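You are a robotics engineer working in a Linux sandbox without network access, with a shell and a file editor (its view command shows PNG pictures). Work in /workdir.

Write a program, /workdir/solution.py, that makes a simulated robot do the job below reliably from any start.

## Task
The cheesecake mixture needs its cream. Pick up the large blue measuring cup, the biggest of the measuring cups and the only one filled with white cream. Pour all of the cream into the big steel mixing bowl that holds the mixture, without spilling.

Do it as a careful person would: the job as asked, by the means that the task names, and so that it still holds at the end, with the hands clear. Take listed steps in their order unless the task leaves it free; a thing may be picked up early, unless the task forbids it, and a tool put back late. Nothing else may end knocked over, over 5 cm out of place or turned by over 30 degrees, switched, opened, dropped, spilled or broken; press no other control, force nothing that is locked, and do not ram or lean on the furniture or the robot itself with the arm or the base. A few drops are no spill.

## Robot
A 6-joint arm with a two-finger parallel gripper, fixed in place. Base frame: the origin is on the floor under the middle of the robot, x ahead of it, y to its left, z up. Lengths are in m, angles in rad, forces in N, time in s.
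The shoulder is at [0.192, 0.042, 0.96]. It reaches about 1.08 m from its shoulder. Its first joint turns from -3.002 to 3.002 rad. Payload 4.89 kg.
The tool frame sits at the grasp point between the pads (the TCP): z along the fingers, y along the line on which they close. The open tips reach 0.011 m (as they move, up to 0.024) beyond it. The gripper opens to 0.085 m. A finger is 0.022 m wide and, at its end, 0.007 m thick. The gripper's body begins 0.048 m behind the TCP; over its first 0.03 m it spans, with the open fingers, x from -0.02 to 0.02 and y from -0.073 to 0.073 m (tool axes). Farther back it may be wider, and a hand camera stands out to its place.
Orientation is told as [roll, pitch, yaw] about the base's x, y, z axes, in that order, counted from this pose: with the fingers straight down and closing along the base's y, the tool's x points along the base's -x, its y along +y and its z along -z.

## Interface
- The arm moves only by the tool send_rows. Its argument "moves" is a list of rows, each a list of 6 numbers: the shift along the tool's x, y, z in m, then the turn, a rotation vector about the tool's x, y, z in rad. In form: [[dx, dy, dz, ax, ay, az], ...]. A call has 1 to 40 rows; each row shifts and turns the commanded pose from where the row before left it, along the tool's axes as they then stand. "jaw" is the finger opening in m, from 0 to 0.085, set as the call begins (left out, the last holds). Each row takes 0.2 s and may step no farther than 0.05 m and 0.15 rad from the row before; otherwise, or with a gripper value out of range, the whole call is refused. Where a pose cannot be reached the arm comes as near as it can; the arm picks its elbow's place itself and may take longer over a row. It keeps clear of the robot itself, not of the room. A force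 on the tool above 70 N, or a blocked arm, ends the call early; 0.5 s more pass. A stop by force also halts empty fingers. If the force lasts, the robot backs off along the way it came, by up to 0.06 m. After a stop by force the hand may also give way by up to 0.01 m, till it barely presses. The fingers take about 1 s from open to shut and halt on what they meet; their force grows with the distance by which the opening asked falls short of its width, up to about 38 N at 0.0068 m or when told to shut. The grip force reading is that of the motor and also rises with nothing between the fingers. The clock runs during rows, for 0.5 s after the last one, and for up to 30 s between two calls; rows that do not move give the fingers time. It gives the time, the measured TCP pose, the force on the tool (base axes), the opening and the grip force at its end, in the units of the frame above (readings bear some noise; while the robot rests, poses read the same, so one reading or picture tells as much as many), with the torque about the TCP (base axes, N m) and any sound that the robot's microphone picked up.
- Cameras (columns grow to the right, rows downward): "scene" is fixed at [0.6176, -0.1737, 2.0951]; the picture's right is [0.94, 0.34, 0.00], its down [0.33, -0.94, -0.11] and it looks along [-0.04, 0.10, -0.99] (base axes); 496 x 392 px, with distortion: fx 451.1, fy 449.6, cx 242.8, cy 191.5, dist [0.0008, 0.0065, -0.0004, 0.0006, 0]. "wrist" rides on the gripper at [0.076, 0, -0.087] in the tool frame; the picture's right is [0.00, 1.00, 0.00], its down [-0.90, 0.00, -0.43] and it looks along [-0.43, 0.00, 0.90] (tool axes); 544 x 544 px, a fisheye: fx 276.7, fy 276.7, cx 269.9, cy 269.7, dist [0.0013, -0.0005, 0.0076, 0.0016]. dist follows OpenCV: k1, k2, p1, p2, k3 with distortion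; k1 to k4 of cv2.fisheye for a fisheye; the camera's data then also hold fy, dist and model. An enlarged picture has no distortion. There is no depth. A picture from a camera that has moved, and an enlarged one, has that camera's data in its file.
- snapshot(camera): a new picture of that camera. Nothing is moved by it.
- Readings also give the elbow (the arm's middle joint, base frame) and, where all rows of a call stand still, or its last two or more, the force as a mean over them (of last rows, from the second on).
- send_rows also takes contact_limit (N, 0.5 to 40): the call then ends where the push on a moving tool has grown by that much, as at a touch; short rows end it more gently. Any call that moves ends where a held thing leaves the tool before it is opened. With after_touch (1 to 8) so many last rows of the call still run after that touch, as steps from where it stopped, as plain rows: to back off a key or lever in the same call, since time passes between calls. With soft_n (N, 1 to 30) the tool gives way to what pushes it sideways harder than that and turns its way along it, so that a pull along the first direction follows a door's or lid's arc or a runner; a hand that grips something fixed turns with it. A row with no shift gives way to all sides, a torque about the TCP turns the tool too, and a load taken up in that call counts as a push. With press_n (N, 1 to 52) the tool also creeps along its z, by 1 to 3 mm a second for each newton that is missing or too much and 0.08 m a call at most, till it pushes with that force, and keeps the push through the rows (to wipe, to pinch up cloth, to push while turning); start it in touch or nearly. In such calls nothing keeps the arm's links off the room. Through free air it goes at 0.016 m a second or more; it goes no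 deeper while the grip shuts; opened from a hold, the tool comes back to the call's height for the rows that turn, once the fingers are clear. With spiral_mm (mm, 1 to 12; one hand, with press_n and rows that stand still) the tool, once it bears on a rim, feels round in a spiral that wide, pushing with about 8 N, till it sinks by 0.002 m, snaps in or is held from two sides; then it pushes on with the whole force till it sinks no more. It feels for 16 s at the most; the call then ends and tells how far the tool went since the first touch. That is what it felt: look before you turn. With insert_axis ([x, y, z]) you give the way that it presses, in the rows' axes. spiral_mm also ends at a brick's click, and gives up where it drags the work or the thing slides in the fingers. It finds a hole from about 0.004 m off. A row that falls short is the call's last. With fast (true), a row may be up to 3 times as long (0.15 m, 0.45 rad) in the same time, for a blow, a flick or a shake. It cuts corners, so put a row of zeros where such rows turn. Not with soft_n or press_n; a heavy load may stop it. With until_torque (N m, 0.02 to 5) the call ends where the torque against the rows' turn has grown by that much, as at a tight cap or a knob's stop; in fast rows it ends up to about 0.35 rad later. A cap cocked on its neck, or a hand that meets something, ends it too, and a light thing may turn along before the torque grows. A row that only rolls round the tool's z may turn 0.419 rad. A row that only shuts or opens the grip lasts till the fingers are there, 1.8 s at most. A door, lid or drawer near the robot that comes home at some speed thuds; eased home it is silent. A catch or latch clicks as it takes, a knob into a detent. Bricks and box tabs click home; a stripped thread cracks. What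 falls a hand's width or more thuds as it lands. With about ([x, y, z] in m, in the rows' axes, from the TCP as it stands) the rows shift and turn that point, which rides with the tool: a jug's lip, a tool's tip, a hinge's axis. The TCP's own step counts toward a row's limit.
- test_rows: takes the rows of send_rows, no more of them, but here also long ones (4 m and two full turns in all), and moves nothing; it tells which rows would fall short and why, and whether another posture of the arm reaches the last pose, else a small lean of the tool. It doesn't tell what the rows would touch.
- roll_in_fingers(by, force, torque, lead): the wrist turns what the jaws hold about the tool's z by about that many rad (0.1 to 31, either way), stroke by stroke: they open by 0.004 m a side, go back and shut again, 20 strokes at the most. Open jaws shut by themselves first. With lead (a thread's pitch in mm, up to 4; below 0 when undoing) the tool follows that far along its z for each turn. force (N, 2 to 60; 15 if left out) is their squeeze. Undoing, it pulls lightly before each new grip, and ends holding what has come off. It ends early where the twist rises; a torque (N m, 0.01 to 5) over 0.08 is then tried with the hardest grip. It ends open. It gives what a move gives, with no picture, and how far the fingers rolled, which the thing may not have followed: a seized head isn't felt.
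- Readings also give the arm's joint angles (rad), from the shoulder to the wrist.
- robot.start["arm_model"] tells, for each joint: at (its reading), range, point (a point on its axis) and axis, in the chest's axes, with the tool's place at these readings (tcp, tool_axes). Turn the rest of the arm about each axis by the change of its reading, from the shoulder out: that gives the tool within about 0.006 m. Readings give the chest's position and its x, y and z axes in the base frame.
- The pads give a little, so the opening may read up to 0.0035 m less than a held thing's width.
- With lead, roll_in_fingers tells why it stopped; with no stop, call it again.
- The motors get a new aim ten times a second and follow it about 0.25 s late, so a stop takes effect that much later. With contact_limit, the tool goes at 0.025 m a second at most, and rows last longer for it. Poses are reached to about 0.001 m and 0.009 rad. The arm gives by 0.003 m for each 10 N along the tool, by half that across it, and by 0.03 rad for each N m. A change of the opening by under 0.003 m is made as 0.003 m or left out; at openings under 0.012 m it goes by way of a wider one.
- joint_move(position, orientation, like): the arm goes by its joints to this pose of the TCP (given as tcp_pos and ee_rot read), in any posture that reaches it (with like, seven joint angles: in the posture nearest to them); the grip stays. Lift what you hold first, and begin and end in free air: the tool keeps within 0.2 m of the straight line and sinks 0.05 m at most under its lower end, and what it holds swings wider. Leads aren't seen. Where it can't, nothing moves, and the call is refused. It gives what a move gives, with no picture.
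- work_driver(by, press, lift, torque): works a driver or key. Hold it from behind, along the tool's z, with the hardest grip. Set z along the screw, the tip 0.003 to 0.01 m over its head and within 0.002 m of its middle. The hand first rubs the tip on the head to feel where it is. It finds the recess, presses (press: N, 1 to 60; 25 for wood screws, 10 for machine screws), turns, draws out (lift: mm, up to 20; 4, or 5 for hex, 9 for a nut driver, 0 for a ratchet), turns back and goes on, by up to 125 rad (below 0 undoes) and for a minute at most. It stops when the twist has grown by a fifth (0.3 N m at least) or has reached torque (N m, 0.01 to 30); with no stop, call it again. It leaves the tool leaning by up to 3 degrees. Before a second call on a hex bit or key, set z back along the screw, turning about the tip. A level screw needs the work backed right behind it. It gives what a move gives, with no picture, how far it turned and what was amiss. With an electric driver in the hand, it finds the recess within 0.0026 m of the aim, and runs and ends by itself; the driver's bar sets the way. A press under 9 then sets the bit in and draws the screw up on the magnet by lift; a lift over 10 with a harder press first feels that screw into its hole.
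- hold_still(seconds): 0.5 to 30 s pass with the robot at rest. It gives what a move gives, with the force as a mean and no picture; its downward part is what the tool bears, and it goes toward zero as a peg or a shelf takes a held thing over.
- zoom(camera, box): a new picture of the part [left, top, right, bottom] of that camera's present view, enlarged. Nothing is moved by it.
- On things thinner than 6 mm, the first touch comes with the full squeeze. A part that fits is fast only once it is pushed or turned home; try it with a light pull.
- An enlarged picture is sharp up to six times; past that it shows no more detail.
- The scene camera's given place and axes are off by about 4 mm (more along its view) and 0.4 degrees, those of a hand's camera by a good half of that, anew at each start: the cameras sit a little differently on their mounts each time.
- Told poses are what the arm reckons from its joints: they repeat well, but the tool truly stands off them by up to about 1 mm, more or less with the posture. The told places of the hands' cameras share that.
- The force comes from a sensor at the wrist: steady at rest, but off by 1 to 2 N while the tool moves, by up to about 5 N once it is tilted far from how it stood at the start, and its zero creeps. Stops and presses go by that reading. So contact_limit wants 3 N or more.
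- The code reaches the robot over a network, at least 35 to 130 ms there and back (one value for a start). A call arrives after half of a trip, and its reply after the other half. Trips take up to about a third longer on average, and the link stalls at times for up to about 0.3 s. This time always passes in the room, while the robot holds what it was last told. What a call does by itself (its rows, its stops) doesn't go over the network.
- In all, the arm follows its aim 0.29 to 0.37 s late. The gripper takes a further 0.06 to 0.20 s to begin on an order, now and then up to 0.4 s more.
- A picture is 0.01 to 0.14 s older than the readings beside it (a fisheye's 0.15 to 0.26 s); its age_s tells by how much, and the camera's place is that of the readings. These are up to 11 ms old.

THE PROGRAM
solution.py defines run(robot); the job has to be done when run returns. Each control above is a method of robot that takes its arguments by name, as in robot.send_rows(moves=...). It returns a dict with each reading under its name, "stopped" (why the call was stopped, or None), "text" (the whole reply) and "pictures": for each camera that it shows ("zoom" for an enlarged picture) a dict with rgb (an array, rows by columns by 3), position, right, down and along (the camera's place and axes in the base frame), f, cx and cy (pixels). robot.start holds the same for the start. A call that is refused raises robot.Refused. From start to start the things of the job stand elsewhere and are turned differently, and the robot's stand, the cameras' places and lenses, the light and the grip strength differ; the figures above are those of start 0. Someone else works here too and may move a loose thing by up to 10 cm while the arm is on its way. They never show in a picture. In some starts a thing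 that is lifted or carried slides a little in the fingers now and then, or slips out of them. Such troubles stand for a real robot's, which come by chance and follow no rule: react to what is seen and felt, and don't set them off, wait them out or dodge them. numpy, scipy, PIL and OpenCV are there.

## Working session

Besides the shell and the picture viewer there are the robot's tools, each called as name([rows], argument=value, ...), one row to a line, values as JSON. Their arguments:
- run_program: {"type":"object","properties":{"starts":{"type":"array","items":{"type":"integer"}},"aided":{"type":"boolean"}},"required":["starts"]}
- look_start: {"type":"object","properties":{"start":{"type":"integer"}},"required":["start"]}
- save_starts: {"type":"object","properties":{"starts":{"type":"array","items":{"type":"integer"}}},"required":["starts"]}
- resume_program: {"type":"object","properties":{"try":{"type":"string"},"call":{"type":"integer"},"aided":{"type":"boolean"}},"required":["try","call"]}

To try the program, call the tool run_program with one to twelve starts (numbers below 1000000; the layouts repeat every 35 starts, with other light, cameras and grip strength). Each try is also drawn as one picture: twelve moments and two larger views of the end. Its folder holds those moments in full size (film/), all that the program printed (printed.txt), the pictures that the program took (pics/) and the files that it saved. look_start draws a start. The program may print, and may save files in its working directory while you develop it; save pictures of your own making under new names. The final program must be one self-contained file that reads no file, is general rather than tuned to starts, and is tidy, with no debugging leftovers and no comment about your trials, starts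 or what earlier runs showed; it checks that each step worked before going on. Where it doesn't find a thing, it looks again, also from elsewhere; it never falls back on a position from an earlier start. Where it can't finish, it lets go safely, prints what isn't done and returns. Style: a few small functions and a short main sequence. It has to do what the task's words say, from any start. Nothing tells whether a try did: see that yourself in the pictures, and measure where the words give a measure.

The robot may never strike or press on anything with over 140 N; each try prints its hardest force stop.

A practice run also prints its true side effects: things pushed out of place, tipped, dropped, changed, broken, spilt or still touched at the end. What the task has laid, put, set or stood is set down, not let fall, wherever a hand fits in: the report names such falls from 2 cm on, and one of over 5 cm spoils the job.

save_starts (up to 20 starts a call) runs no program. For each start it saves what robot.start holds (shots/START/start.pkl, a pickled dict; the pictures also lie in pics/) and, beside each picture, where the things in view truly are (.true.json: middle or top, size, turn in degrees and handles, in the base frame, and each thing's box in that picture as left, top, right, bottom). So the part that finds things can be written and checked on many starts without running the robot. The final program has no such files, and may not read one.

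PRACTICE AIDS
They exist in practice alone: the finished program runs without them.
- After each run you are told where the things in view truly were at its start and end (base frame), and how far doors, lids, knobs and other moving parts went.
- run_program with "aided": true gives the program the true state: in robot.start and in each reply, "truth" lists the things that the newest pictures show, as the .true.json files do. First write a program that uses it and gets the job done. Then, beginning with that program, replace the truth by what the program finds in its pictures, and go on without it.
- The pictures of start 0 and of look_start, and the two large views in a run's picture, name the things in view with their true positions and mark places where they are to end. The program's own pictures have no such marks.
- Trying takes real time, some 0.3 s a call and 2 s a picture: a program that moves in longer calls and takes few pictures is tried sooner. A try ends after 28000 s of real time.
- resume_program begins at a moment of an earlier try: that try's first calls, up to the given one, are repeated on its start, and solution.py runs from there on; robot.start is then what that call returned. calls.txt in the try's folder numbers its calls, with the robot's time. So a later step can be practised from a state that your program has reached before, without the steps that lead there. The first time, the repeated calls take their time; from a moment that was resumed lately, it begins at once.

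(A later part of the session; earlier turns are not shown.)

View /tmp/a.png

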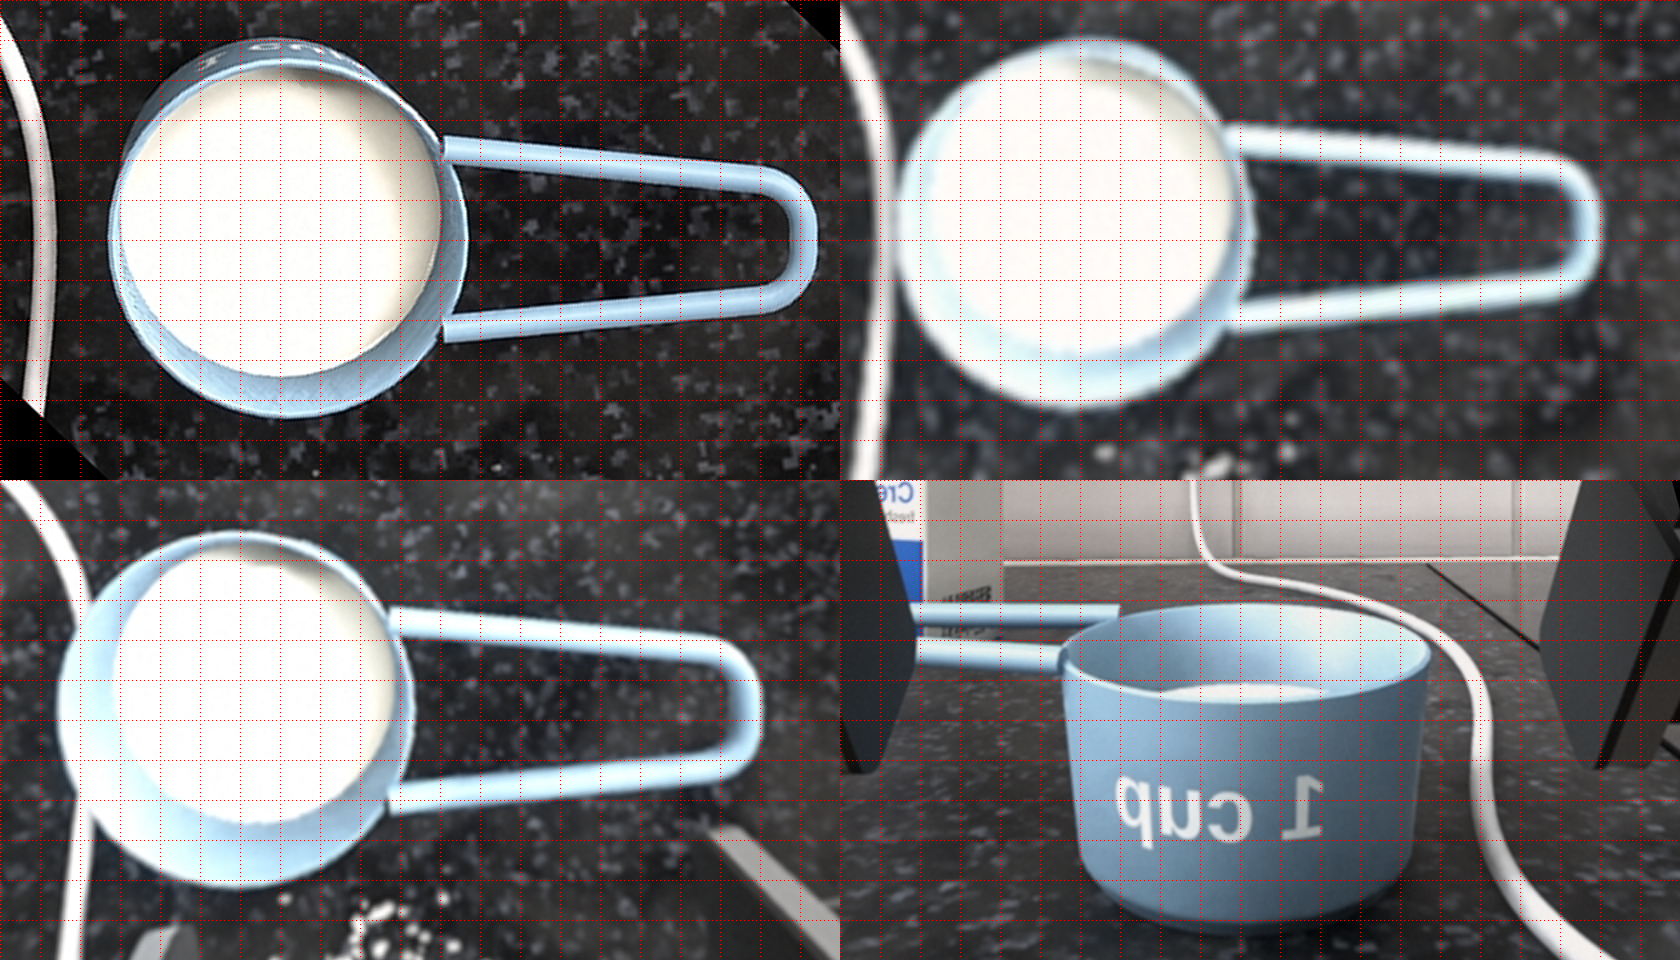

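View /workdir/runs/004_start2/film.png

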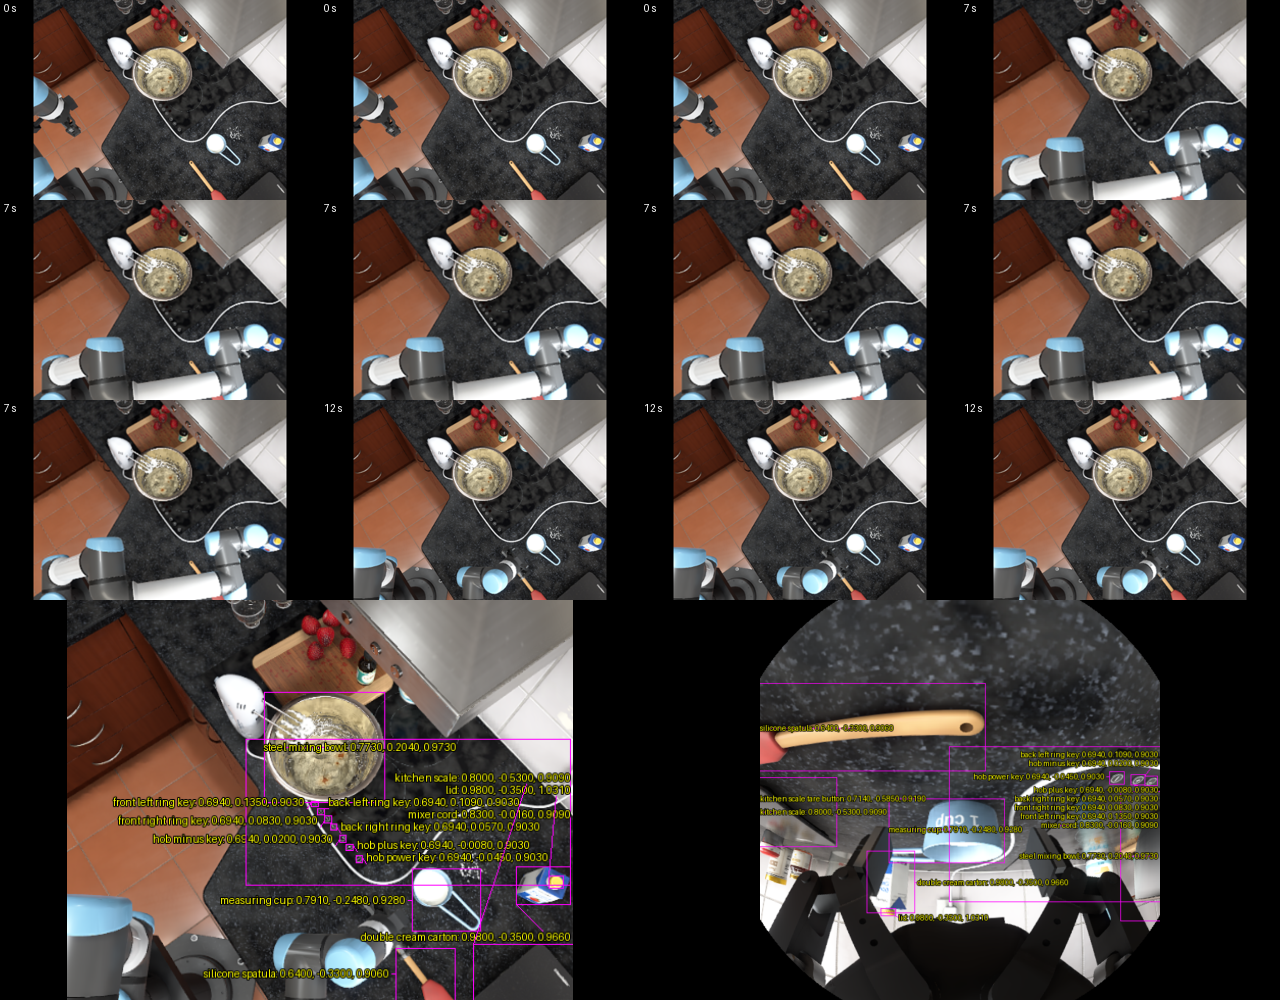

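```bash
cd /workdir; cat > dev/base.py <<'EOF'
import numpy as np, pickle
from scipy.spatial.transform import Rotation as Rot
DOWN=np.diag([-1.,1,-1]); UP=np.array([0,0,1.])
def rot(v): return Rot.from_rotvec(v).as_matrix()
def pose(r): return np.array(r['tcp_pos']), Rot.from_euler('xyz',r['ee_rot']).as_matrix()@DOWN
class A:
    def __init__(s,robot): s.robot=robot; s.st=robot.start; s.out=[]
    def follow(s,poses,still=0,**kw):
        pp,RR=pose(s.st); rows=[]
        for pn,Rn in poses:
            rows.append([*map(float,RR.T@(pn-pp)),*map(float,Rot.from_matrix(RR.T@Rn).as_rotvec())]); pp,RR=pn,Rn
        rows+=[[0.]*6]*still
        for i in range(0,len(rows),40):
            s.st=r=s.robot.send_rows(moves=rows[i:i+40],**kw)
            print({k:v for k,v in r.items() if k not in('text','truth','pictures','chest position','chest axes','elbow',"joints allow a turn about the tool's z of")})
    def go(s,p1,R1,v=0.03,w=0.09,**kw):
        p,R=pose(s.st); rv=Rot.from_matrix(R.T@R1).as_rotvec()
        n=int(max(np.linalg.norm(p1-p)/v,np.linalg.norm(rv)/w))+2
        u=np.arange(1,n+1)/n; u=u*u*(3-2*u)
        s.follow([(p+(p1-p)*t,R@rot(rv*t)) for t in u],**kw)
    def snap(s,tag,cam='wrist'):
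        r=s.robot.snapshot(camera=cam); s.out.append((tag,pose(s.st),r['pictures'][cam],r.get('truth')))
        pickle.dump(s.out,open('out.pkl','wb'))
        c=[t for t in r.get('truth',[]) if t['name']=='measuring cup']
        print(tag,c)
        return c[0] if c else None
def cupframe(t):
    R=rot(UP*np.radians(t['yaw'])); c=np.array(t['centre'])-0.0445*R[:,0]; c[2]=0.9515
    return c,R
def grasp(lean,flip): return rot([0,np.radians(lean),0])@rot(UP*np.pi*flip)@DOWN
EOF
cat dev/base.py > solution.py; cat >> solution.py <<'EOF'
def run(robot):
    a=A(robot)
    t=[t for t in robot.start['truth'] if t['name']=='measuring cup'][0]
    for lean,flip,x in [(0,0,0.056),(40,0,0.060),(30,1,0.058),(-45,1,0.064)]:
        c,C=cupframe(t)
        R=C@grasp(lean,flip); p=c+C[:,0]*x
        a.go(p+UP*0.12,DOWN,jaw=0.075)
        a.go(p+UP*0.08,R); a.snap('pre')
        a.go(p,R,v=0.015,still=3)
        a.follow([],still=1,jaw=0.0); a.snap('grip')
        a.go(p+UP*0.02,R,v=0.004,still=3); a.snap('lift')
        a.follow([],still=25); a.snap('wait')
        a.go(p,R,v=0.004,still=3)
        a.follow([],still=1,jaw=0.075)
        a.go(p+UP*0.1,R); t=a.snap('after') or t
EOF
```

```text
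(no output)
```

run_program(starts=[2], aided=true)

```text
start 2: the program ran to its end; ended at 120 s after 56 calls; force stops 0; side effects: none; picture: runs/005_start2/film.png
truly, at the start (base frame, m): measuring cup middle [0.791, -0.248, 0.928], turned -80.0 degrees; steel mixing bowl middle [0.773, 0.204, 0.973], turned -90.0 degrees; beater middle [0.706, 0.309, 1.057], turned 19.0 degrees
truly, at the end (base frame, m): measuring cup middle [0.822, -0.239, 0.928], turned -80.0 degrees; steel mixing bowl middle [0.773, 0.204, 0.973], turned -90.0 degrees; lid middle [0.98, -0.35, 1.031], turned -65.0 degrees; double cream carton middle [0.98, -0.35, 0.966], turned -65.0 degrees; silicone spatula middle [0.64, -0.33, 0.906], turned -90.0 degrees; mixer cord middle [0.83, -0.016, 0.909]; kitchen scale middle [0.8, -0.53, 0.909], turned -90.0 degrees; hob plus key middle [0.694, -0.008, 0.903], slid to -0.0 (shut 0.0, open 0.002); hob minus key middle [0.694, 0.02, 0.903], slid to -0.0 (shut 0.0, open 0.002); measuring jug middle [1.05, -0.52, 0.972], turned -110.0 degrees; mixer plug middle [1.188, -0.23, 1.03], turned -90.0 degrees; kitchen scale tare button middle [0.714, -0.585, 0.919], slid to -0.0 (shut 0.0, open 0.002); back right ring key middle [0.694, 0.057, 0.903], slid to -0.0 (shut 0.0, open 0.002); front right ring key middle [0.694, 0.083, 0.903], slid to -0.0 (shut 0.0, open 0.002); back left ring key middle [0.694, 0.109, 0.903], slid to -0.0 (shut 0.0, open 0.002); front left ring key middle [0.694, 0.135, 0.903], slid to -0.0 (shut 0.0, open 0.002)
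truly, parts that move: hob power key slides from 0 (shut) to 2 (open) mm: -0 at the start, -0 to -0 on the way, -0 at the end; hob plus key slides from 0 (shut) to 2 (open) mm: -0 at the start, -0 to -0 on the way, -0 at the end; hob minus key slides from 0 (shut) to 2 (open) mm: -0 at the start, -0 to -0 on the way, -0 at the end; kitchen scale tare button slides from 0 (shut) to 2 (open) mm: -0 at the start, -0 to -0 on the way, -0 at the end; back right ring key slides from 0 (shut) to 2 (open) mm: -0 at the start, -0 to -0 on the way, -0 at the end; front right ring key slides from 0 (shut) to 2 (open) mm: -0 at the start, -0 to -0 on the way, -0 at the end; top baking drawer slides from 0 (shut) to 380 (open) mm: 0 at the start, 0 to 0 on the way, 0 at the end; back left ring key slides from 0 (shut) to 2 (open) mm: -0 at the start, -0 to -0 on the way, -0 at the end
, 2.253, -2.203]}
{'stopped': None, 'time': 104.8, 'tcp_pos': [0.8252, -0.2564, 0.9516], 'ee_rot': [0.002, 0.787, 1.747], 'ft_force': [0.7, -0.3, -0.1], 'mean force': [0.77, -0.33, 0.17], 'wrist_torque': [-0.12, 0.06, -0.2], 'grip_width': 0.0476, 'gripper_force': 23.3, 'joint angles': [-0.3, 0.761, 0.0, 1.307, 2.499, 2.253, -2.203]}
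grip [{'name': 'measuring cup', 'centre': [0.822, -0.238, 0.928], 'size': [0.179, 0.09, 0.055], 'yaw': -80.0, 'tilt': 0, 'foot_top_z': [0.9, 0.955]}]
{'stopped': None, 'time': 107.6, 'tcp_pos': [0.8254, -0.257, 0.971], 'ee_rot': [0.002, 0.779, 1.749], 'ft_force': [0.7, -0.2, -1.6], 'mean force': [0.53, -0.31, -1.82], 'wrist_torque': [-0.21, 0.05, -0.2], 'grip_width': 0.0472, 'gripper_force': 23.1, 'joint angles': [-0.304, 0.738, 0.0, 1.288, 2.452, 2.244, -2.201]}
lift [{'name': 'measuring cup', 'centre': [0.823, -0.244, 0.947], 'size': [0.179, 0.09, 0.055], 'yaw': -80.0, 'tilt': 14, 'foot_top_z': [0.898, 0.995]}]
{'stopped': None, 'time': 113.7, 'tcp_pos': [0.8254, -0.257, 0.971], 'ee_rot': [0.002, 0.777, 1.747], 'ft_force': [0.7, -0.2, -1.5], 'mean force': [0.57, -0.28, -1.45], 'wrist_torque': [-0.18, 0.04, -0.2], 'grip_width': 0.0472, 'gripper_force': 22.8, 'joint angles': [-0.304, 0.738, 0.0, 1.288, 2.45, 2.243, -2.201]}
wait [{'name': 'measuring cup', 'centre': [0.823, -0.244, 0.947], 'size': [0.179, 0.09, 0.055], 'yaw': -80.0, 'tilt': 14, 'foot_top_z': [0.898, 0.995]}]
{'stopped': None, 'time': 116.5, 'tcp_pos': [0.8252, -0.2574, 0.9521], 'ee_rot': [0.002, 0.787, 1.749], 'ft_force': [0.5, -1.0, 0.1], 'mean force': [0.55, -0.86, 0.08], 'wrist_torque': [-0.03, 0.03, -0.16], 'grip_width': 0.0472, 'gripper_force': 23.0, 'joint angles': [-0.302, 0.761, 0.0, 1.306, 2.498, 2.251, -2.204]}
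{'stopped': None, 'time': 118.2, 'tcp_pos': [0.8251, -0.2574, 0.952], 'ee_rot': [-0.002, 0.791, 1.745], 'ft_force': [0.5, -0.2, -0.2], 'mean force': [0.36, -0.48, 0.01], 'wrist_torque': [-0.12, 0.04, -0.18], 'grip_width': 0.0753, 'gripper_force': 0.1, 'joint angles': [-0.302, 0.761, 0.0, 1.309, 2.506, 2.253, -2.204]}
{'stopped': None, 'time': 120.1, 'tcp_pos': [0.8252, -0.2574, 1.0508], 'ee_rot': [-0.003, 0.791, 1.745], 'ft_force': [0.6, -0.6, -0.9], 'wrist_torque': [-0.17, 0.04, -0.19], 'grip_width': 0.0753, 'gripper_force': 0.2, 'joint angles': [-0.302, 0.667, 0.0, 1.203, 2.306, 2.253, -2.204]}
after [{'name': 'measuring cup', 'centre': [0.822, -0.239, 0.928], 'size': [0.179, 0.09, 0.055], 'yaw': -80.0, 'tilt': 0, 'foot_top_z': [0.9, 0.955]}]
```

```bash
cd /workdir; cat > dev/show.py <<'EOF'
import pickle,sys,re
from PIL import Image, ImageDraw
d=sys.argv[1]; tags=sys.argv[2].split(',') if len(sys.argv)>2 else None
o=pickle.load(open(d+'/out.pkl','rb'))
ims=[(x[0],x[2]['rgb']) for x in o if not tags or x[0] in tags]
W=400;nc=4
M=Image.new('RGB',(W*nc,W*((len(ims)+nc-1)//nc)))
for j,(t,im) in enumerate(ims):
    I=Image.fromarray(im).resize((W,W*im.shape[0]//im.shape[1])); ImageDraw.Draw(I).text((3,3),t,fill='yellow'); M.paste(I,(j%nc*W,j//nc*W))
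M.save('/tmp/a.png')
last=None
for l in open(d+'/printed.txt'):
    if l.startswith('{'): last=eval(l)
    else:
        m=re.match(r'(\S+) (\[.*\])',l)
        if m:
            t=eval(m.group(2)); t=t[0] if t else {}
            print(m.group(1),last['time'],last['tcp_pos'],last.get('mean force'),last['wrist_torque'],last['grip_width'],last['gripper_force'],t.get('centre'),t.get('yaw'),t.get('tilt'),t.get('foot_top_z'))
        else: print(l.strip())
EOF
python3 dev/show.py runs/005_start2 grip,wait
```

```text
pre 9.6 [0.7928, -0.2595, 1.0317] None [-0.02, 0.0, -0.01] 0.0753 0.1 [0.791, -0.248, 0.928] -80.0 0 [0.9, 0.955]
grip 14.9 [0.7929, -0.2598, 0.9519] [0.32, 0.15, 1.82] [-0.02, 0.08, -0.02] 0.0484 22.1 [0.791, -0.248, 0.928] -80.0 0 [0.9, 0.955]
lift 17.8 [0.7936, -0.2591, 0.9708] [0.16, 0.11, -1.06] [-0.06, 0.02, -0.02] 0.0484 22.0 [0.792, -0.253, 0.947] -80.0 14 [0.898, 0.996]
wait 23.8 [0.7936, -0.259, 0.9709] [0.19, 0.13, -0.67] [-0.01, 0.02, -0.02] 0.0484 22.3 [0.792, -0.253, 0.947] -80.0 14 [0.898, 0.996]
after 30.1 [0.7927, -0.2593, 1.0521] None [-0.04, -0.01, -0.01] 0.0753 0.0 [0.79, -0.247, 0.928] -80.0 0 [0.9, 0.955]
pre 37.3 [0.7917, -0.2615, 1.0515] None [0.02, 0.07, 0.03] 0.0753 0.0 [0.79, -0.247, 0.928] -80.0 0 [0.9, 0.955]
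grip 43.3 [0.7915, -0.2626, 0.9509] [0.55, 0.14, 1.09] [-0.01, 0.13, 0.12] 0.0484 23.4 [0.789, -0.247, 0.928] -81.0 0 [0.9, 0.955]
lift 46.4 [0.7934, -0.2624, 0.9713] [0.83, 0.3, -1.09] [0.01, 0.16, 0.11] 0.0484 23.3 [0.792, -0.253, 0.949] -81.0 16 [0.897, 1.0]
wait 52.6 [0.7934, -0.2624, 0.9714] [0.89, 0.25, -0.79] [0.04, 0.17, 0.12] 0.0484 23.7 [0.792, -0.253, 0.949] -81.0 16 [0.897, 1.0]
after 58.6 [0.7908, -0.2612, 1.005] None [0.04, 0.12, 0.11] 0.0753 0.0 [0.79, -0.247, 0.928] -82.0 0 [0.9, 0.955]
pre 63.3 [0.7876, -0.2592, 1.013] None [0.02, 0.12, 0.08] 0.0753 0.1 [0.79, -0.247, 0.928] -82.0 0 [0.9, 0.955]
grip 73.0 [0.7915, -0.2599, 0.952] [0.44, 0.36, 0.6] [-0.01, 0.07, 0.1] 0.0062 23.1 [0.811, -0.241, 0.928] -88.0 0 [0.9, 0.955]
lift 75.8 [0.7926, -0.2604, 0.9716] [0.63, -0.01, -1.16] [0.0, 0.17, 0.08] 0.0062 23.6 [0.812, -0.242, 0.947] -88.0 0 [0.919, 0.975]
wait 81.9 [0.7926, -0.2604, 0.9716] [0.64, -0.01, -1.18] [-0.01, 0.15, 0.07] 0.0062 23.3 [0.812, -0.242, 0.947] -88.0 0 [0.919, 0.975]
after 88.8 [0.7918, -0.2601, 1.0515] None [-0.01, 0.1, 0.05] 0.0753 0.0 [0.822, -0.238, 0.928] -80.0 0 [0.9, 0.955]
pre 99.5 [0.8257, -0.2577, 1.0318] None [-0.08, 0.06, -0.18] 0.0753 0.0 [0.822, -0.238, 0.928] -80.0 0 [0.9, 0.955]
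grip 104.8 [0.8252, -0.2564, 0.9516] [0.77, -0.33, 0.17] [-0.12, 0.06, -0.2] 0.0476 23.3 [0.822, -0.238, 0.928] -80.0 0 [0.9, 0.955]
lift 107.6 [0.8254, -0.257, 0.971] [0.53, -0.31, -1.82] [-0.21, 0.05, -0.2] 0.0472 23.1 [0.823, -0.244, 0.947] -80.0 14 [0.898, 0.995]
wait 113.7 [0.8254, -0.257, 0.971] [0.57, -0.28, -1.45] [-0.18, 0.04, -0.2] 0.0472 22.8 [0.823, -0.244, 0.947] -80.0 14 [0.898, 0.995]
after 120.1 [0.8252, -0.2574, 1.0508] None [-0.17, 0.04, -0.19] 0.0753 0.2 [0.822, -0.239, 0.928] -80.0 0 [0.9, 0.955]
```

View /tmp/a.png

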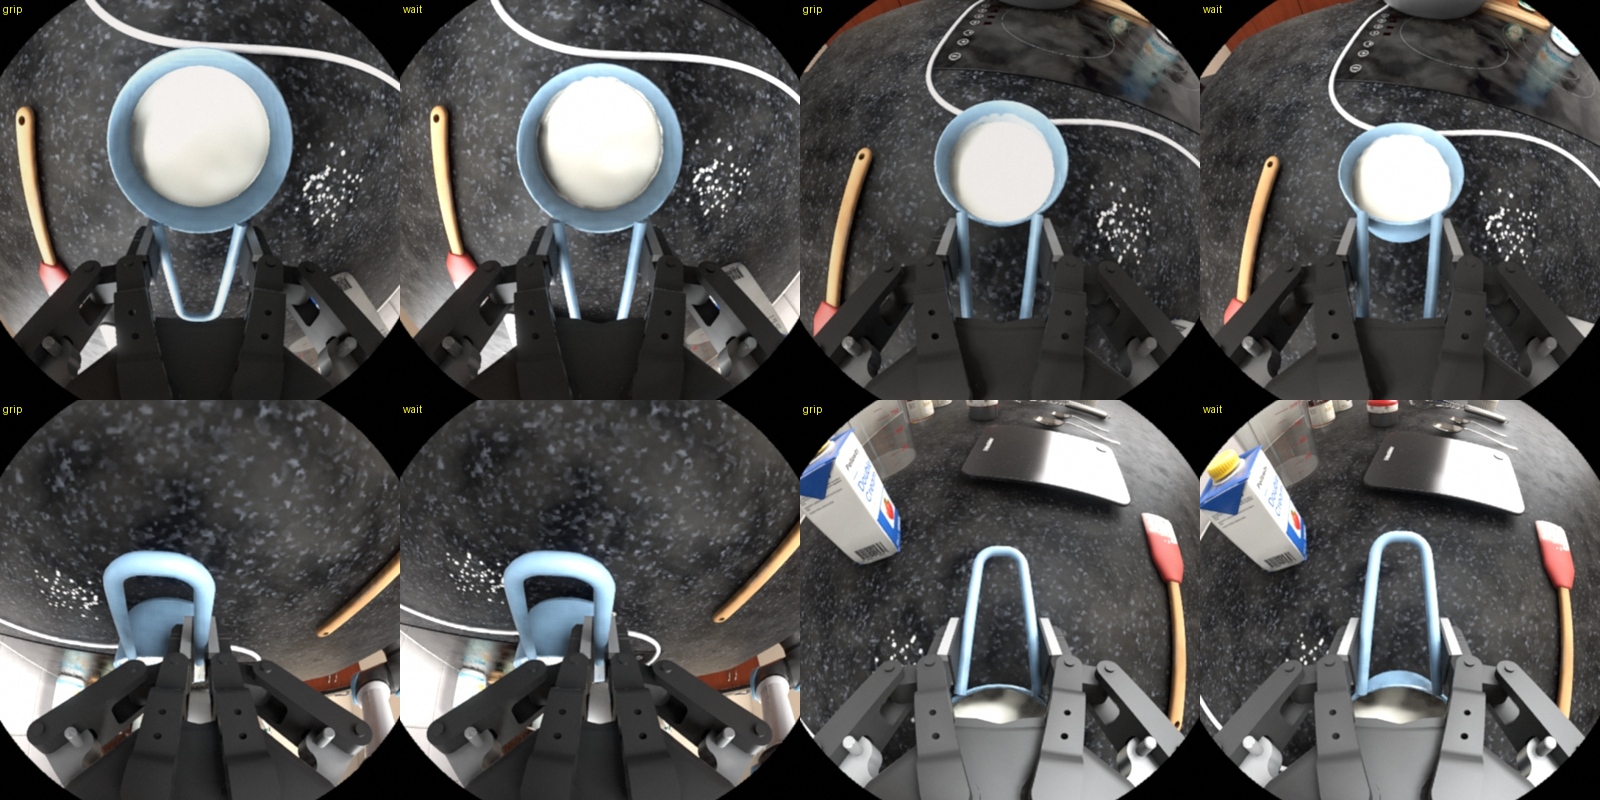

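```bash
cd /workdir; cat >> dev/base.py <<'EOF'
TAPER=np.radians(5.6)
def rodgrasp(c,C,side,x,lean,tip,flip,depth=0.0):
    F=C@rot(UP*(-side*TAPER))
    R=F@rot([np.radians(tip),0,0])@grasp(lean,flip)
    p=c+C@[x,side*(0.0225-(x-0.039)*np.tan(TAPER)),0]+R[:,2]*depth
    return p,R
EOF
sed -i 's/print({k:v for k,v in r.items() if k not in.*/print({k:r.get(k) for k in ("time","tcp_pos","mean force","wrist_torque","grip_width","gripper_force","stopped")})/' dev/base.py
cat dev/base.py > solution.py; cat >> solution.py <<'EOF'
def run(robot):
    a=A(robot)
    t=[t for t in robot.start['truth'] if t['name']=='measuring cup'][0]
    c,C=cupframe(t)
    a.go(c+UP*0.12,DOWN,jaw=0.028)
    for x,lean,tip,jaw in [(0.058,0,0,0),(0.058,0,0,0.003),(0.058,0,0,0.004),(0.058,0,0,0.005),(0.10,0,0,0),(0.058,0,30,0),(0.058,0,-30,0),(0.064,40,0,0.004)]:
        c,C=cupframe(t)
        p,R=rodgrasp(c,C,1,x,lean,tip,0)
        print('#',x,lean,tip,jaw)
        a.go(p-R[:,2]*0.05,R)
        a.go(p,R,v=0.015,still=1)
        a.follow([],still=1,jaw=jaw)
        a.go(p+UP*0.015,R,v=0.004,still=15); a.snap('wait')
        a.go(p,R,v=0.004,still=1)
        a.follow([],still=1,jaw=0.028)
        a.go(p-R[:,2]*0.05,R,still=3); t=a.snap('after') or t
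    print('\n'*3+' '*2500)
EOF
```

```text
(no output)
```

run_program(starts=[2], aided=true)

```text
start 2: the program ran to its end; ended at 137 s after 73 calls; force stops 0; side effects: none; picture: runs/006_start2/film.png
truly, at the start (base frame, m): measuring cup middle [0.791, -0.248, 0.928], turned -80.0 degrees; steel mixing bowl middle [0.773, 0.204, 0.973], turned -90.0 degrees; beater middle [0.706, 0.309, 1.057], turned 19.0 degrees
truly, at the end (base frame, m): measuring cup middle [0.781, -0.201, 0.927], turned -75.0 degrees; steel mixing bowl middle [0.773, 0.204, 0.973], turned -90.0 degrees; double cream carton middle [0.98, -0.35, 0.966], turned -65.0 degrees; lid middle [0.98, -0.35, 1.031], turned -65.0 degrees; silicone spatula middle [0.64, -0.33, 0.906], turned -90.0 degrees; kitchen scale middle [0.8, -0.53, 0.909], turned -90.0 degrees; hob power key middle [0.694, -0.045, 0.903], slid to -0.0 (shut 0.0, open 0.002); mixer cord middle [0.83, -0.016, 0.909]; hob plus key middle [0.694, -0.008, 0.903], slid to -0.0 (shut 0.0, open 0.002); measuring jug middle [1.05, -0.52, 0.972], turned -110.0 degrees; hob minus key middle [0.694, 0.02, 0.903], slid to -0.0 (shut 0.0, open 0.002); mixer plug middle [1.188, -0.23, 1.03], turned -90.0 degrees; back right ring key middle [0.694, 0.057, 0.903], slid to -0.0 (shut 0.0, open 0.002); front right ring key middle [0.694, 0.083, 0.903], slid to -0.0 (shut 0.0, open 0.002); back left ring key middle [0.694, 0.109, 0.903], slid to -0.0 (shut 0.0, open 0.002)
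truly, parts that move: hob power key slides from 0 (shut) to 2 (open) mm: -0 at the start, -0 to -0 on the way, -0 at the end; hob plus key slides from 0 (shut) to 2 (open) mm: -0 at the start, -0 to -0 on the way, -0 at the end; hob minus key slides from 0 (shut) to 2 (open) mm: -0 at the start, -0 to -0 on the way, -0 at the end; back right ring key slides from 0 (shut) to 2 (open) mm: -0 at the start, -0 to -0 on the way, -0 at the end; front right ring key slides from 0 (shut) to 2 (open) mm: -0 at the start, -0 to -0 on the way, -0 at the end; back left ring key slides from 0 (shut) to 2 (open) mm: -0 at the start, -0 to -0 on the way, -0 at the end; front left ring key slides from 0 (shut) to 2 (open) mm: -0 at the start, -0 to -0 on the way, -0 at the end; top baking drawer slides from 0 (shut) to 380 (open) mm: 0 at the start, 0 to 0 on the way, 0 at the end
```

```bash
cd /workdir; python3 dev/show.py runs/006_start2 wait
```

```text
# 0.058 0 0 0
wait 18.2 [0.814, -0.2582, 0.9663] [-0.06, 0.21, -1.56] [-0.12, -0.05, -0.01] 0.0062 23.3 [0.792, -0.248, 0.943] -81.0 0 [0.915, 0.97]
after 23.9 [0.8128, -0.2579, 1.001] [0.07, 0.54, 0.14] [-0.09, 0.05, 0.0] 0.0281 0.0 [0.792, -0.248, 0.928] -80.0 0 [0.9, 0.955]
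# 0.058 0 0 0.003
wait 33.6 [0.8151, -0.2573, 0.966] [0.36, 0.16, -1.47] [-0.08, -0.01, -0.01] 0.0062 22.3 [0.793, -0.247, 0.942] -80.0 1 [0.914, 0.971]
after 39.5 [0.8151, -0.2571, 1.002] [0.16, 0.13, 0.07] [-0.01, 0.04, -0.01] 0.0281 0.0 [0.792, -0.248, 0.928] -80.0 0 [0.9, 0.955]
# 0.058 0 0 0.004
wait 49.6 [0.8147, -0.258, 0.9664] [0.26, 0.17, -1.25] [-0.1, 0.0, -0.01] 0.0062 21.8 [0.796, -0.248, 0.939] -80.0 9 [0.899, 0.979]
after 55.5 [0.8153, -0.2581, 1.0021] [0.21, 0.14, 0.25] [-0.03, 0.02, -0.01] 0.0281 0.1 [0.791, -0.247, 0.928] -80.0 0 [0.9, 0.955]
# 0.058 0 0 0.005
wait 65.2 [0.8138, -0.2571, 0.9662] [0.35, -0.2, -1.44] [-0.08, -0.02, 0.0] 0.0062 20.9 [0.791, -0.248, 0.943] -80.0 1 [0.914, 0.971]
after 70.9 [0.8134, -0.2566, 1.001] [-0.09, 0.19, 0.28] [-0.05, -0.02, -0.02] 0.0281 0.1 [0.791, -0.247, 0.928] -81.0 0 [0.9, 0.955]
# 0.1 0 0 0
wait 81.1 [0.8166, -0.2994, 0.9661] [0.24, 0.19, -1.29] [-0.16, 0.03, -0.03] 0.0062 22.9 [0.796, -0.249, 0.936] -81.0 9 [0.897, 0.975]
after 87.0 [0.8159, -0.2999, 1.0015] [-0.02, 0.19, 0.23] [-0.03, 0.06, -0.01] 0.0281 0.1 [0.79, -0.247, 0.928] -81.0 0 [0.9, 0.955]
# 0.058 0 30 0
wait 97.8 [0.8128, -0.2575, 0.9648] [0.29, 0.73, -0.65] [-0.21, 0.04, -0.02] 0.0062 22.8 [0.791, -0.244, 0.94] -81.0 1 [0.911, 0.968]
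after 103.4 [0.7879, -0.2574, 0.993] [0.52, 0.55, 1.12] [-0.14, 0.12, -0.06] 0.0281 0.0 [0.781, -0.244, 0.928] -89.0 0 [0.9, 0.955]
# 0.058 0 -30 0
wait 114.6 [0.8016, -0.2557, 0.9756] [0.92, -0.51, -0.3] [0.11, 0.17, -0.03] 0.0 19.3 [0.781, -0.244, 0.928] -89.0 0 [0.9, 0.955]
after 119.1 [0.7995, -0.2557, 0.9745] None [0.08, 0.07, -0.04] 0.0277 0.1 [0.79, -0.242, 0.927] -86.0 11 [0.881, 0.973]
# 0.064 40 0 0.004
wait 131.0 [0.8118, -0.2598, 0.9662] [0.88, -0.06, 1.17] [0.04, 0.15, 0.13] 0.0023 1.2 [0.783, -0.206, 0.926] -77.0 11 [0.881, 0.971]
after 136.7 [0.8104, -0.291, 0.9897] [0.24, 0.84, 0.82] [-0.05, 0.15, 0.11] 0.0285 0.0 [0.781, -0.201, 0.927] -75.0 7 [0.887, 0.966]
```

View /tmp/a.png

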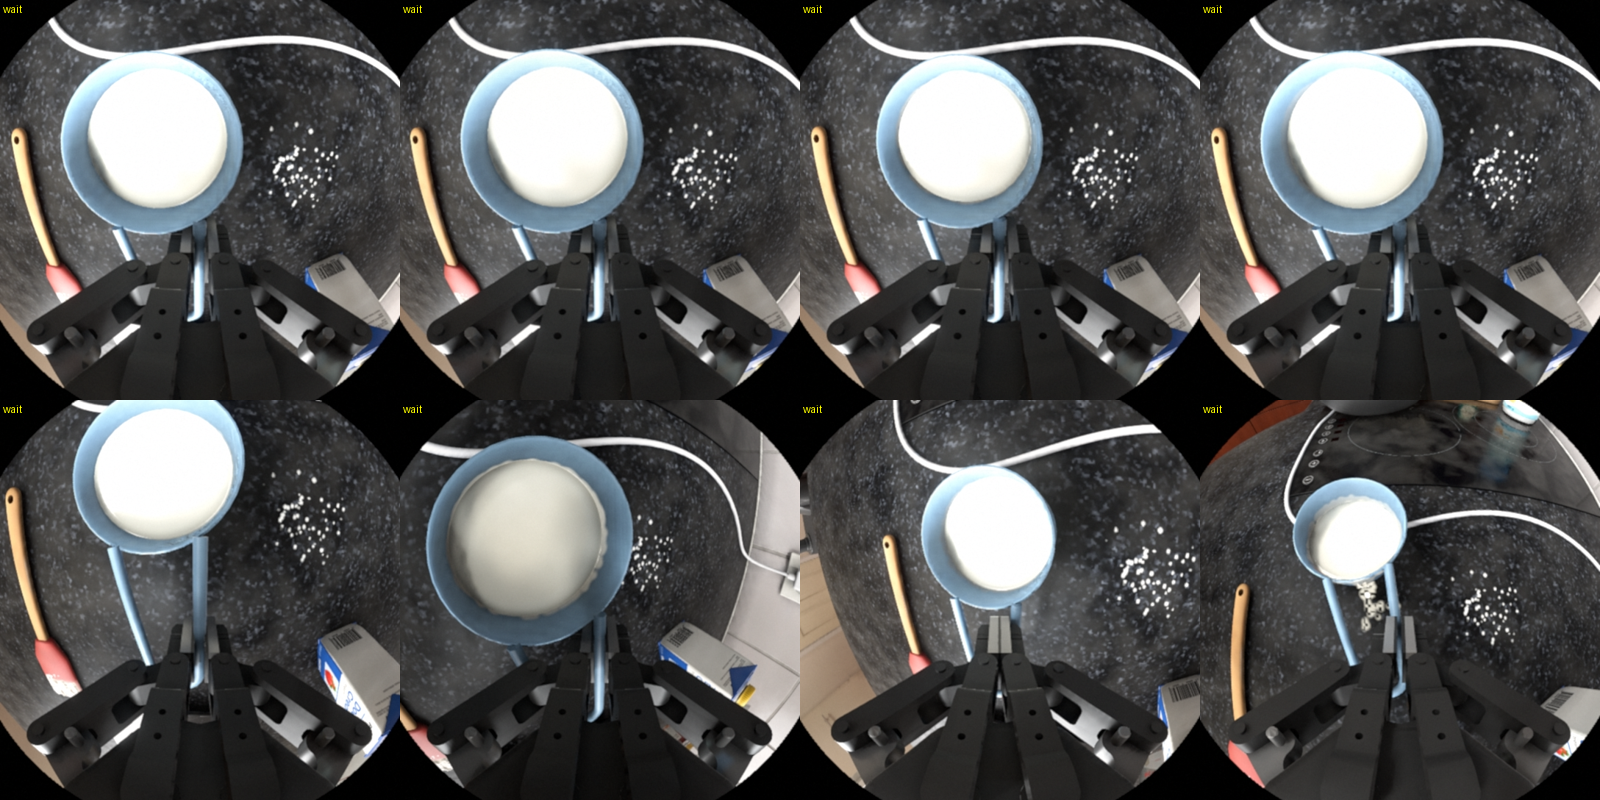

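```bash
cd /workdir; cat >> dev/base.py <<'EOF'
def rimgrasp(c,az,lean,flip,depth):
    F=rot(UP*np.radians(az))@rot([0,np.radians(4.5),0])
    R=F@rot(UP*(np.pi/2+np.pi*flip))@rot([0,-np.radians(lean),0])@DOWN
    p=np.array([c[0],c[1],0.953])+rot(UP*np.radians(az))[:,0]*0.044+R[:,2]*(depth-0.024)
    return p,R
EOF
cat dev/base.py > solution.py; cat >> solution.py <<'EOF'
def run(robot):
    a=A(robot)
    t=[t for t in robot.start['truth'] if t['name']=='measuring cup'][0]
    b=np.array([t for t in robot.start['truth'] if t['name']=='steel mixing bowl'][0]['centre'])
    c,C=cupframe(t)
    a.go(c+UP*0.12,DOWN,jaw=0.028)
    tests=[(180,0,0,0.008),(0,0,1,0.012),(90,35,1,0.012),(-80,0,0,0.015)]
    for i,(az,lean,flip,depth) in enumerate(tests):
        c,C=cupframe(t)
        p,R=rimgrasp(c,az,lean,flip,depth)
        print('#',az,lean,flip,depth)
        a.go(p+UP*0.05,R)
        a.go(p,R,v=0.015,still=1); a.snap('open')
        a.follow([],still=1,jaw=0)
        a.go(p+UP*0.015,R,v=0.004,still=15); a.snap('wait')
        if i==len(tests)-1: break
        a.go(p,R,v=0.004,still=1)
        a.follow([],still=1,jaw=0.028)
        a.go(p+UP*0.05,R,still=3); t=a.snap('after') or t
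    print('\n'*3+' '*2500)
EOF
```

```text
(no output)
```

run_program(starts=[2], aided=true)

```text
start 2: the program ran to its end; ended at 72 s after 37 calls; force stops 0; side effects: full cup is still touched; picture: runs/007_start2/film.png
truly, at the start (base frame, m): measuring cup middle [0.791, -0.248, 0.928], turned -80.0 degrees; steel mixing bowl middle [0.773, 0.204, 0.973], turned -90.0 degrees; beater middle [0.706, 0.309, 1.057], turned 19.0 degrees
truly, at the end (base frame, m): measuring cup middle [0.797, -0.247, 0.943], turned -76.0 degrees; steel mixing bowl middle [0.773, 0.204, 0.973], turned -90.0 degrees; silicone spatula middle [0.64, -0.33, 0.906], turned -90.0 degrees; double cream carton middle [0.98, -0.35, 0.966], turned -65.0 degrees; lid middle [0.98, -0.35, 1.031], turned -65.0 degrees; hob power key middle [0.694, -0.045, 0.903], slid to -0.0 (shut 0.0, open 0.002); mixer cord middle [0.83, -0.016, 0.909]; hob plus key middle [0.694, -0.008, 0.903], slid to -0.0 (shut 0.0, open 0.002); kitchen scale middle [0.8, -0.53, 0.909], turned -90.0 degrees; hob minus key middle [0.694, 0.02, 0.903], slid to -0.0 (shut 0.0, open 0.002); back right ring key middle [0.694, 0.057, 0.903], slid to -0.0 (shut 0.0, open 0.002); front right ring key middle [0.694, 0.083, 0.903], slid to -0.0 (shut 0.0, open 0.002); measuring jug middle [1.05, -0.52, 0.972], turned -110.0 degrees; back left ring key middle [0.694, 0.109, 0.903], slid to -0.0 (shut 0.0, open 0.002); mixer plug middle [1.188, -0.23, 1.03], turned -90.0 degrees; front left ring key middle [0.694, 0.135, 0.903], slid to -0.0 (shut 0.0, open 0.002)
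truly, parts that move: hob power key slides from 0 (shut) to 2 (open) mm: -0 at the start, -0 to -0 on the way, -0 at the end; hob plus key slides from 0 (shut) to 2 (open) mm: -0 at the start, -0 to -0 on the way, -0 at the end; hob minus key slides from 0 (shut) to 2 (open) mm: -0 at the start, -0 to -0 on the way, -0 at the end; back right ring key slides from 0 (shut) to 2 (open) mm: -0 at the start, -0 to -0 on the way, -0 at the end; front right ring key slides from 0 (shut) to 2 (open) mm: -0 at the start, -0 to -0 on the way, -0 at the end; back left ring key slides from 0 (shut) to 2 (open) mm: -0 at the start, -0 to -0 on the way, -0 at the end; front left ring key slides from 0 (shut) to 2 (open) mm: -0 at the start, -0 to -0 on the way, -0 at the end; top baking drawer slides from 0 (shut) to 380 (open) mm: 0 at the start, 0 to 0 on the way, 0 at the end
```

```bash
cd /workdir; python3 dev/show.py runs/007_start2 open,wait
```

```text
# 180 0 0 0.008
open 11.9 [0.7382, -0.2045, 0.9694] None [-0.06, 0.01, 0.0] 0.0281 0.1 [0.791, -0.248, 0.928] -80.0 0 [0.9, 0.955]
wait 18.6 [0.7383, -0.2039, 0.9835] [0.35, 0.39, -1.5] [-0.07, 0.12, -0.02] 0.0047 21.2 [0.789, -0.247, 0.941] -80.0 1 [0.913, 0.969]
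after 24.4 [0.7373, -0.2044, 1.0189] [0.36, 0.63, 0.21] [-0.08, 0.08, -0.02] 0.0281 0.0 [0.789, -0.248, 0.928] -80.0 0 [0.9, 0.955]
# 0 0 1 0.012
open 28.3 [0.8266, -0.204, 0.9656] None [0.01, 0.01, 0.0] 0.0281 0.1 [0.789, -0.248, 0.928] -80.0 0 [0.9, 0.955]
wait 34.9 [0.8262, -0.2048, 0.9794] [0.53, -0.02, -1.49] [0.05, 0.01, -0.01] 0.0043 21.9 [0.792, -0.249, 0.94] -80.0 2 [0.911, 0.969]
after 40.6 [0.8263, -0.2036, 1.0151] [0.13, 0.18, 0.16] [-0.05, 0.06, 0.0] 0.0281 0.0 [0.791, -0.248, 0.928] -80.0 0 [0.9, 0.955]
# 90 35 1 0.012
open 47.7 [0.7773, -0.1594, 0.963] None [-0.17, 0.16, -0.09] 0.0281 0.2 [0.791, -0.248, 0.928] -80.0 0 [0.9, 0.955]
wait 54.4 [0.7759, -0.1593, 0.9771] [0.67, 0.67, -0.78] [-0.07, 0.14, -0.08] 0.0031 19.7 [0.796, -0.245, 0.941] -75.0 1 [0.912, 0.969]
after 60.1 [0.7768, -0.1594, 1.0127] [0.47, 0.58, 0.41] [-0.13, 0.07, -0.06] 0.0281 0.0 [0.796, -0.245, 0.928] -75.0 0 [0.9, 0.955]
# -80 0 0 0.015
open 65.0 [0.7924, -0.2465, 0.9621] None [-0.04, 0.04, 0.0] 0.0281 0.0 [0.796, -0.245, 0.928] -76.0 0 [0.9, 0.955]
wait 71.6 [0.7932, -0.2456, 0.9771] [0.08, 0.01, -1.63] [-0.02, 0.03, 0.01] 0.0055 22.9 [0.797, -0.247, 0.943] -76.0 2 [0.912, 0.973]
```

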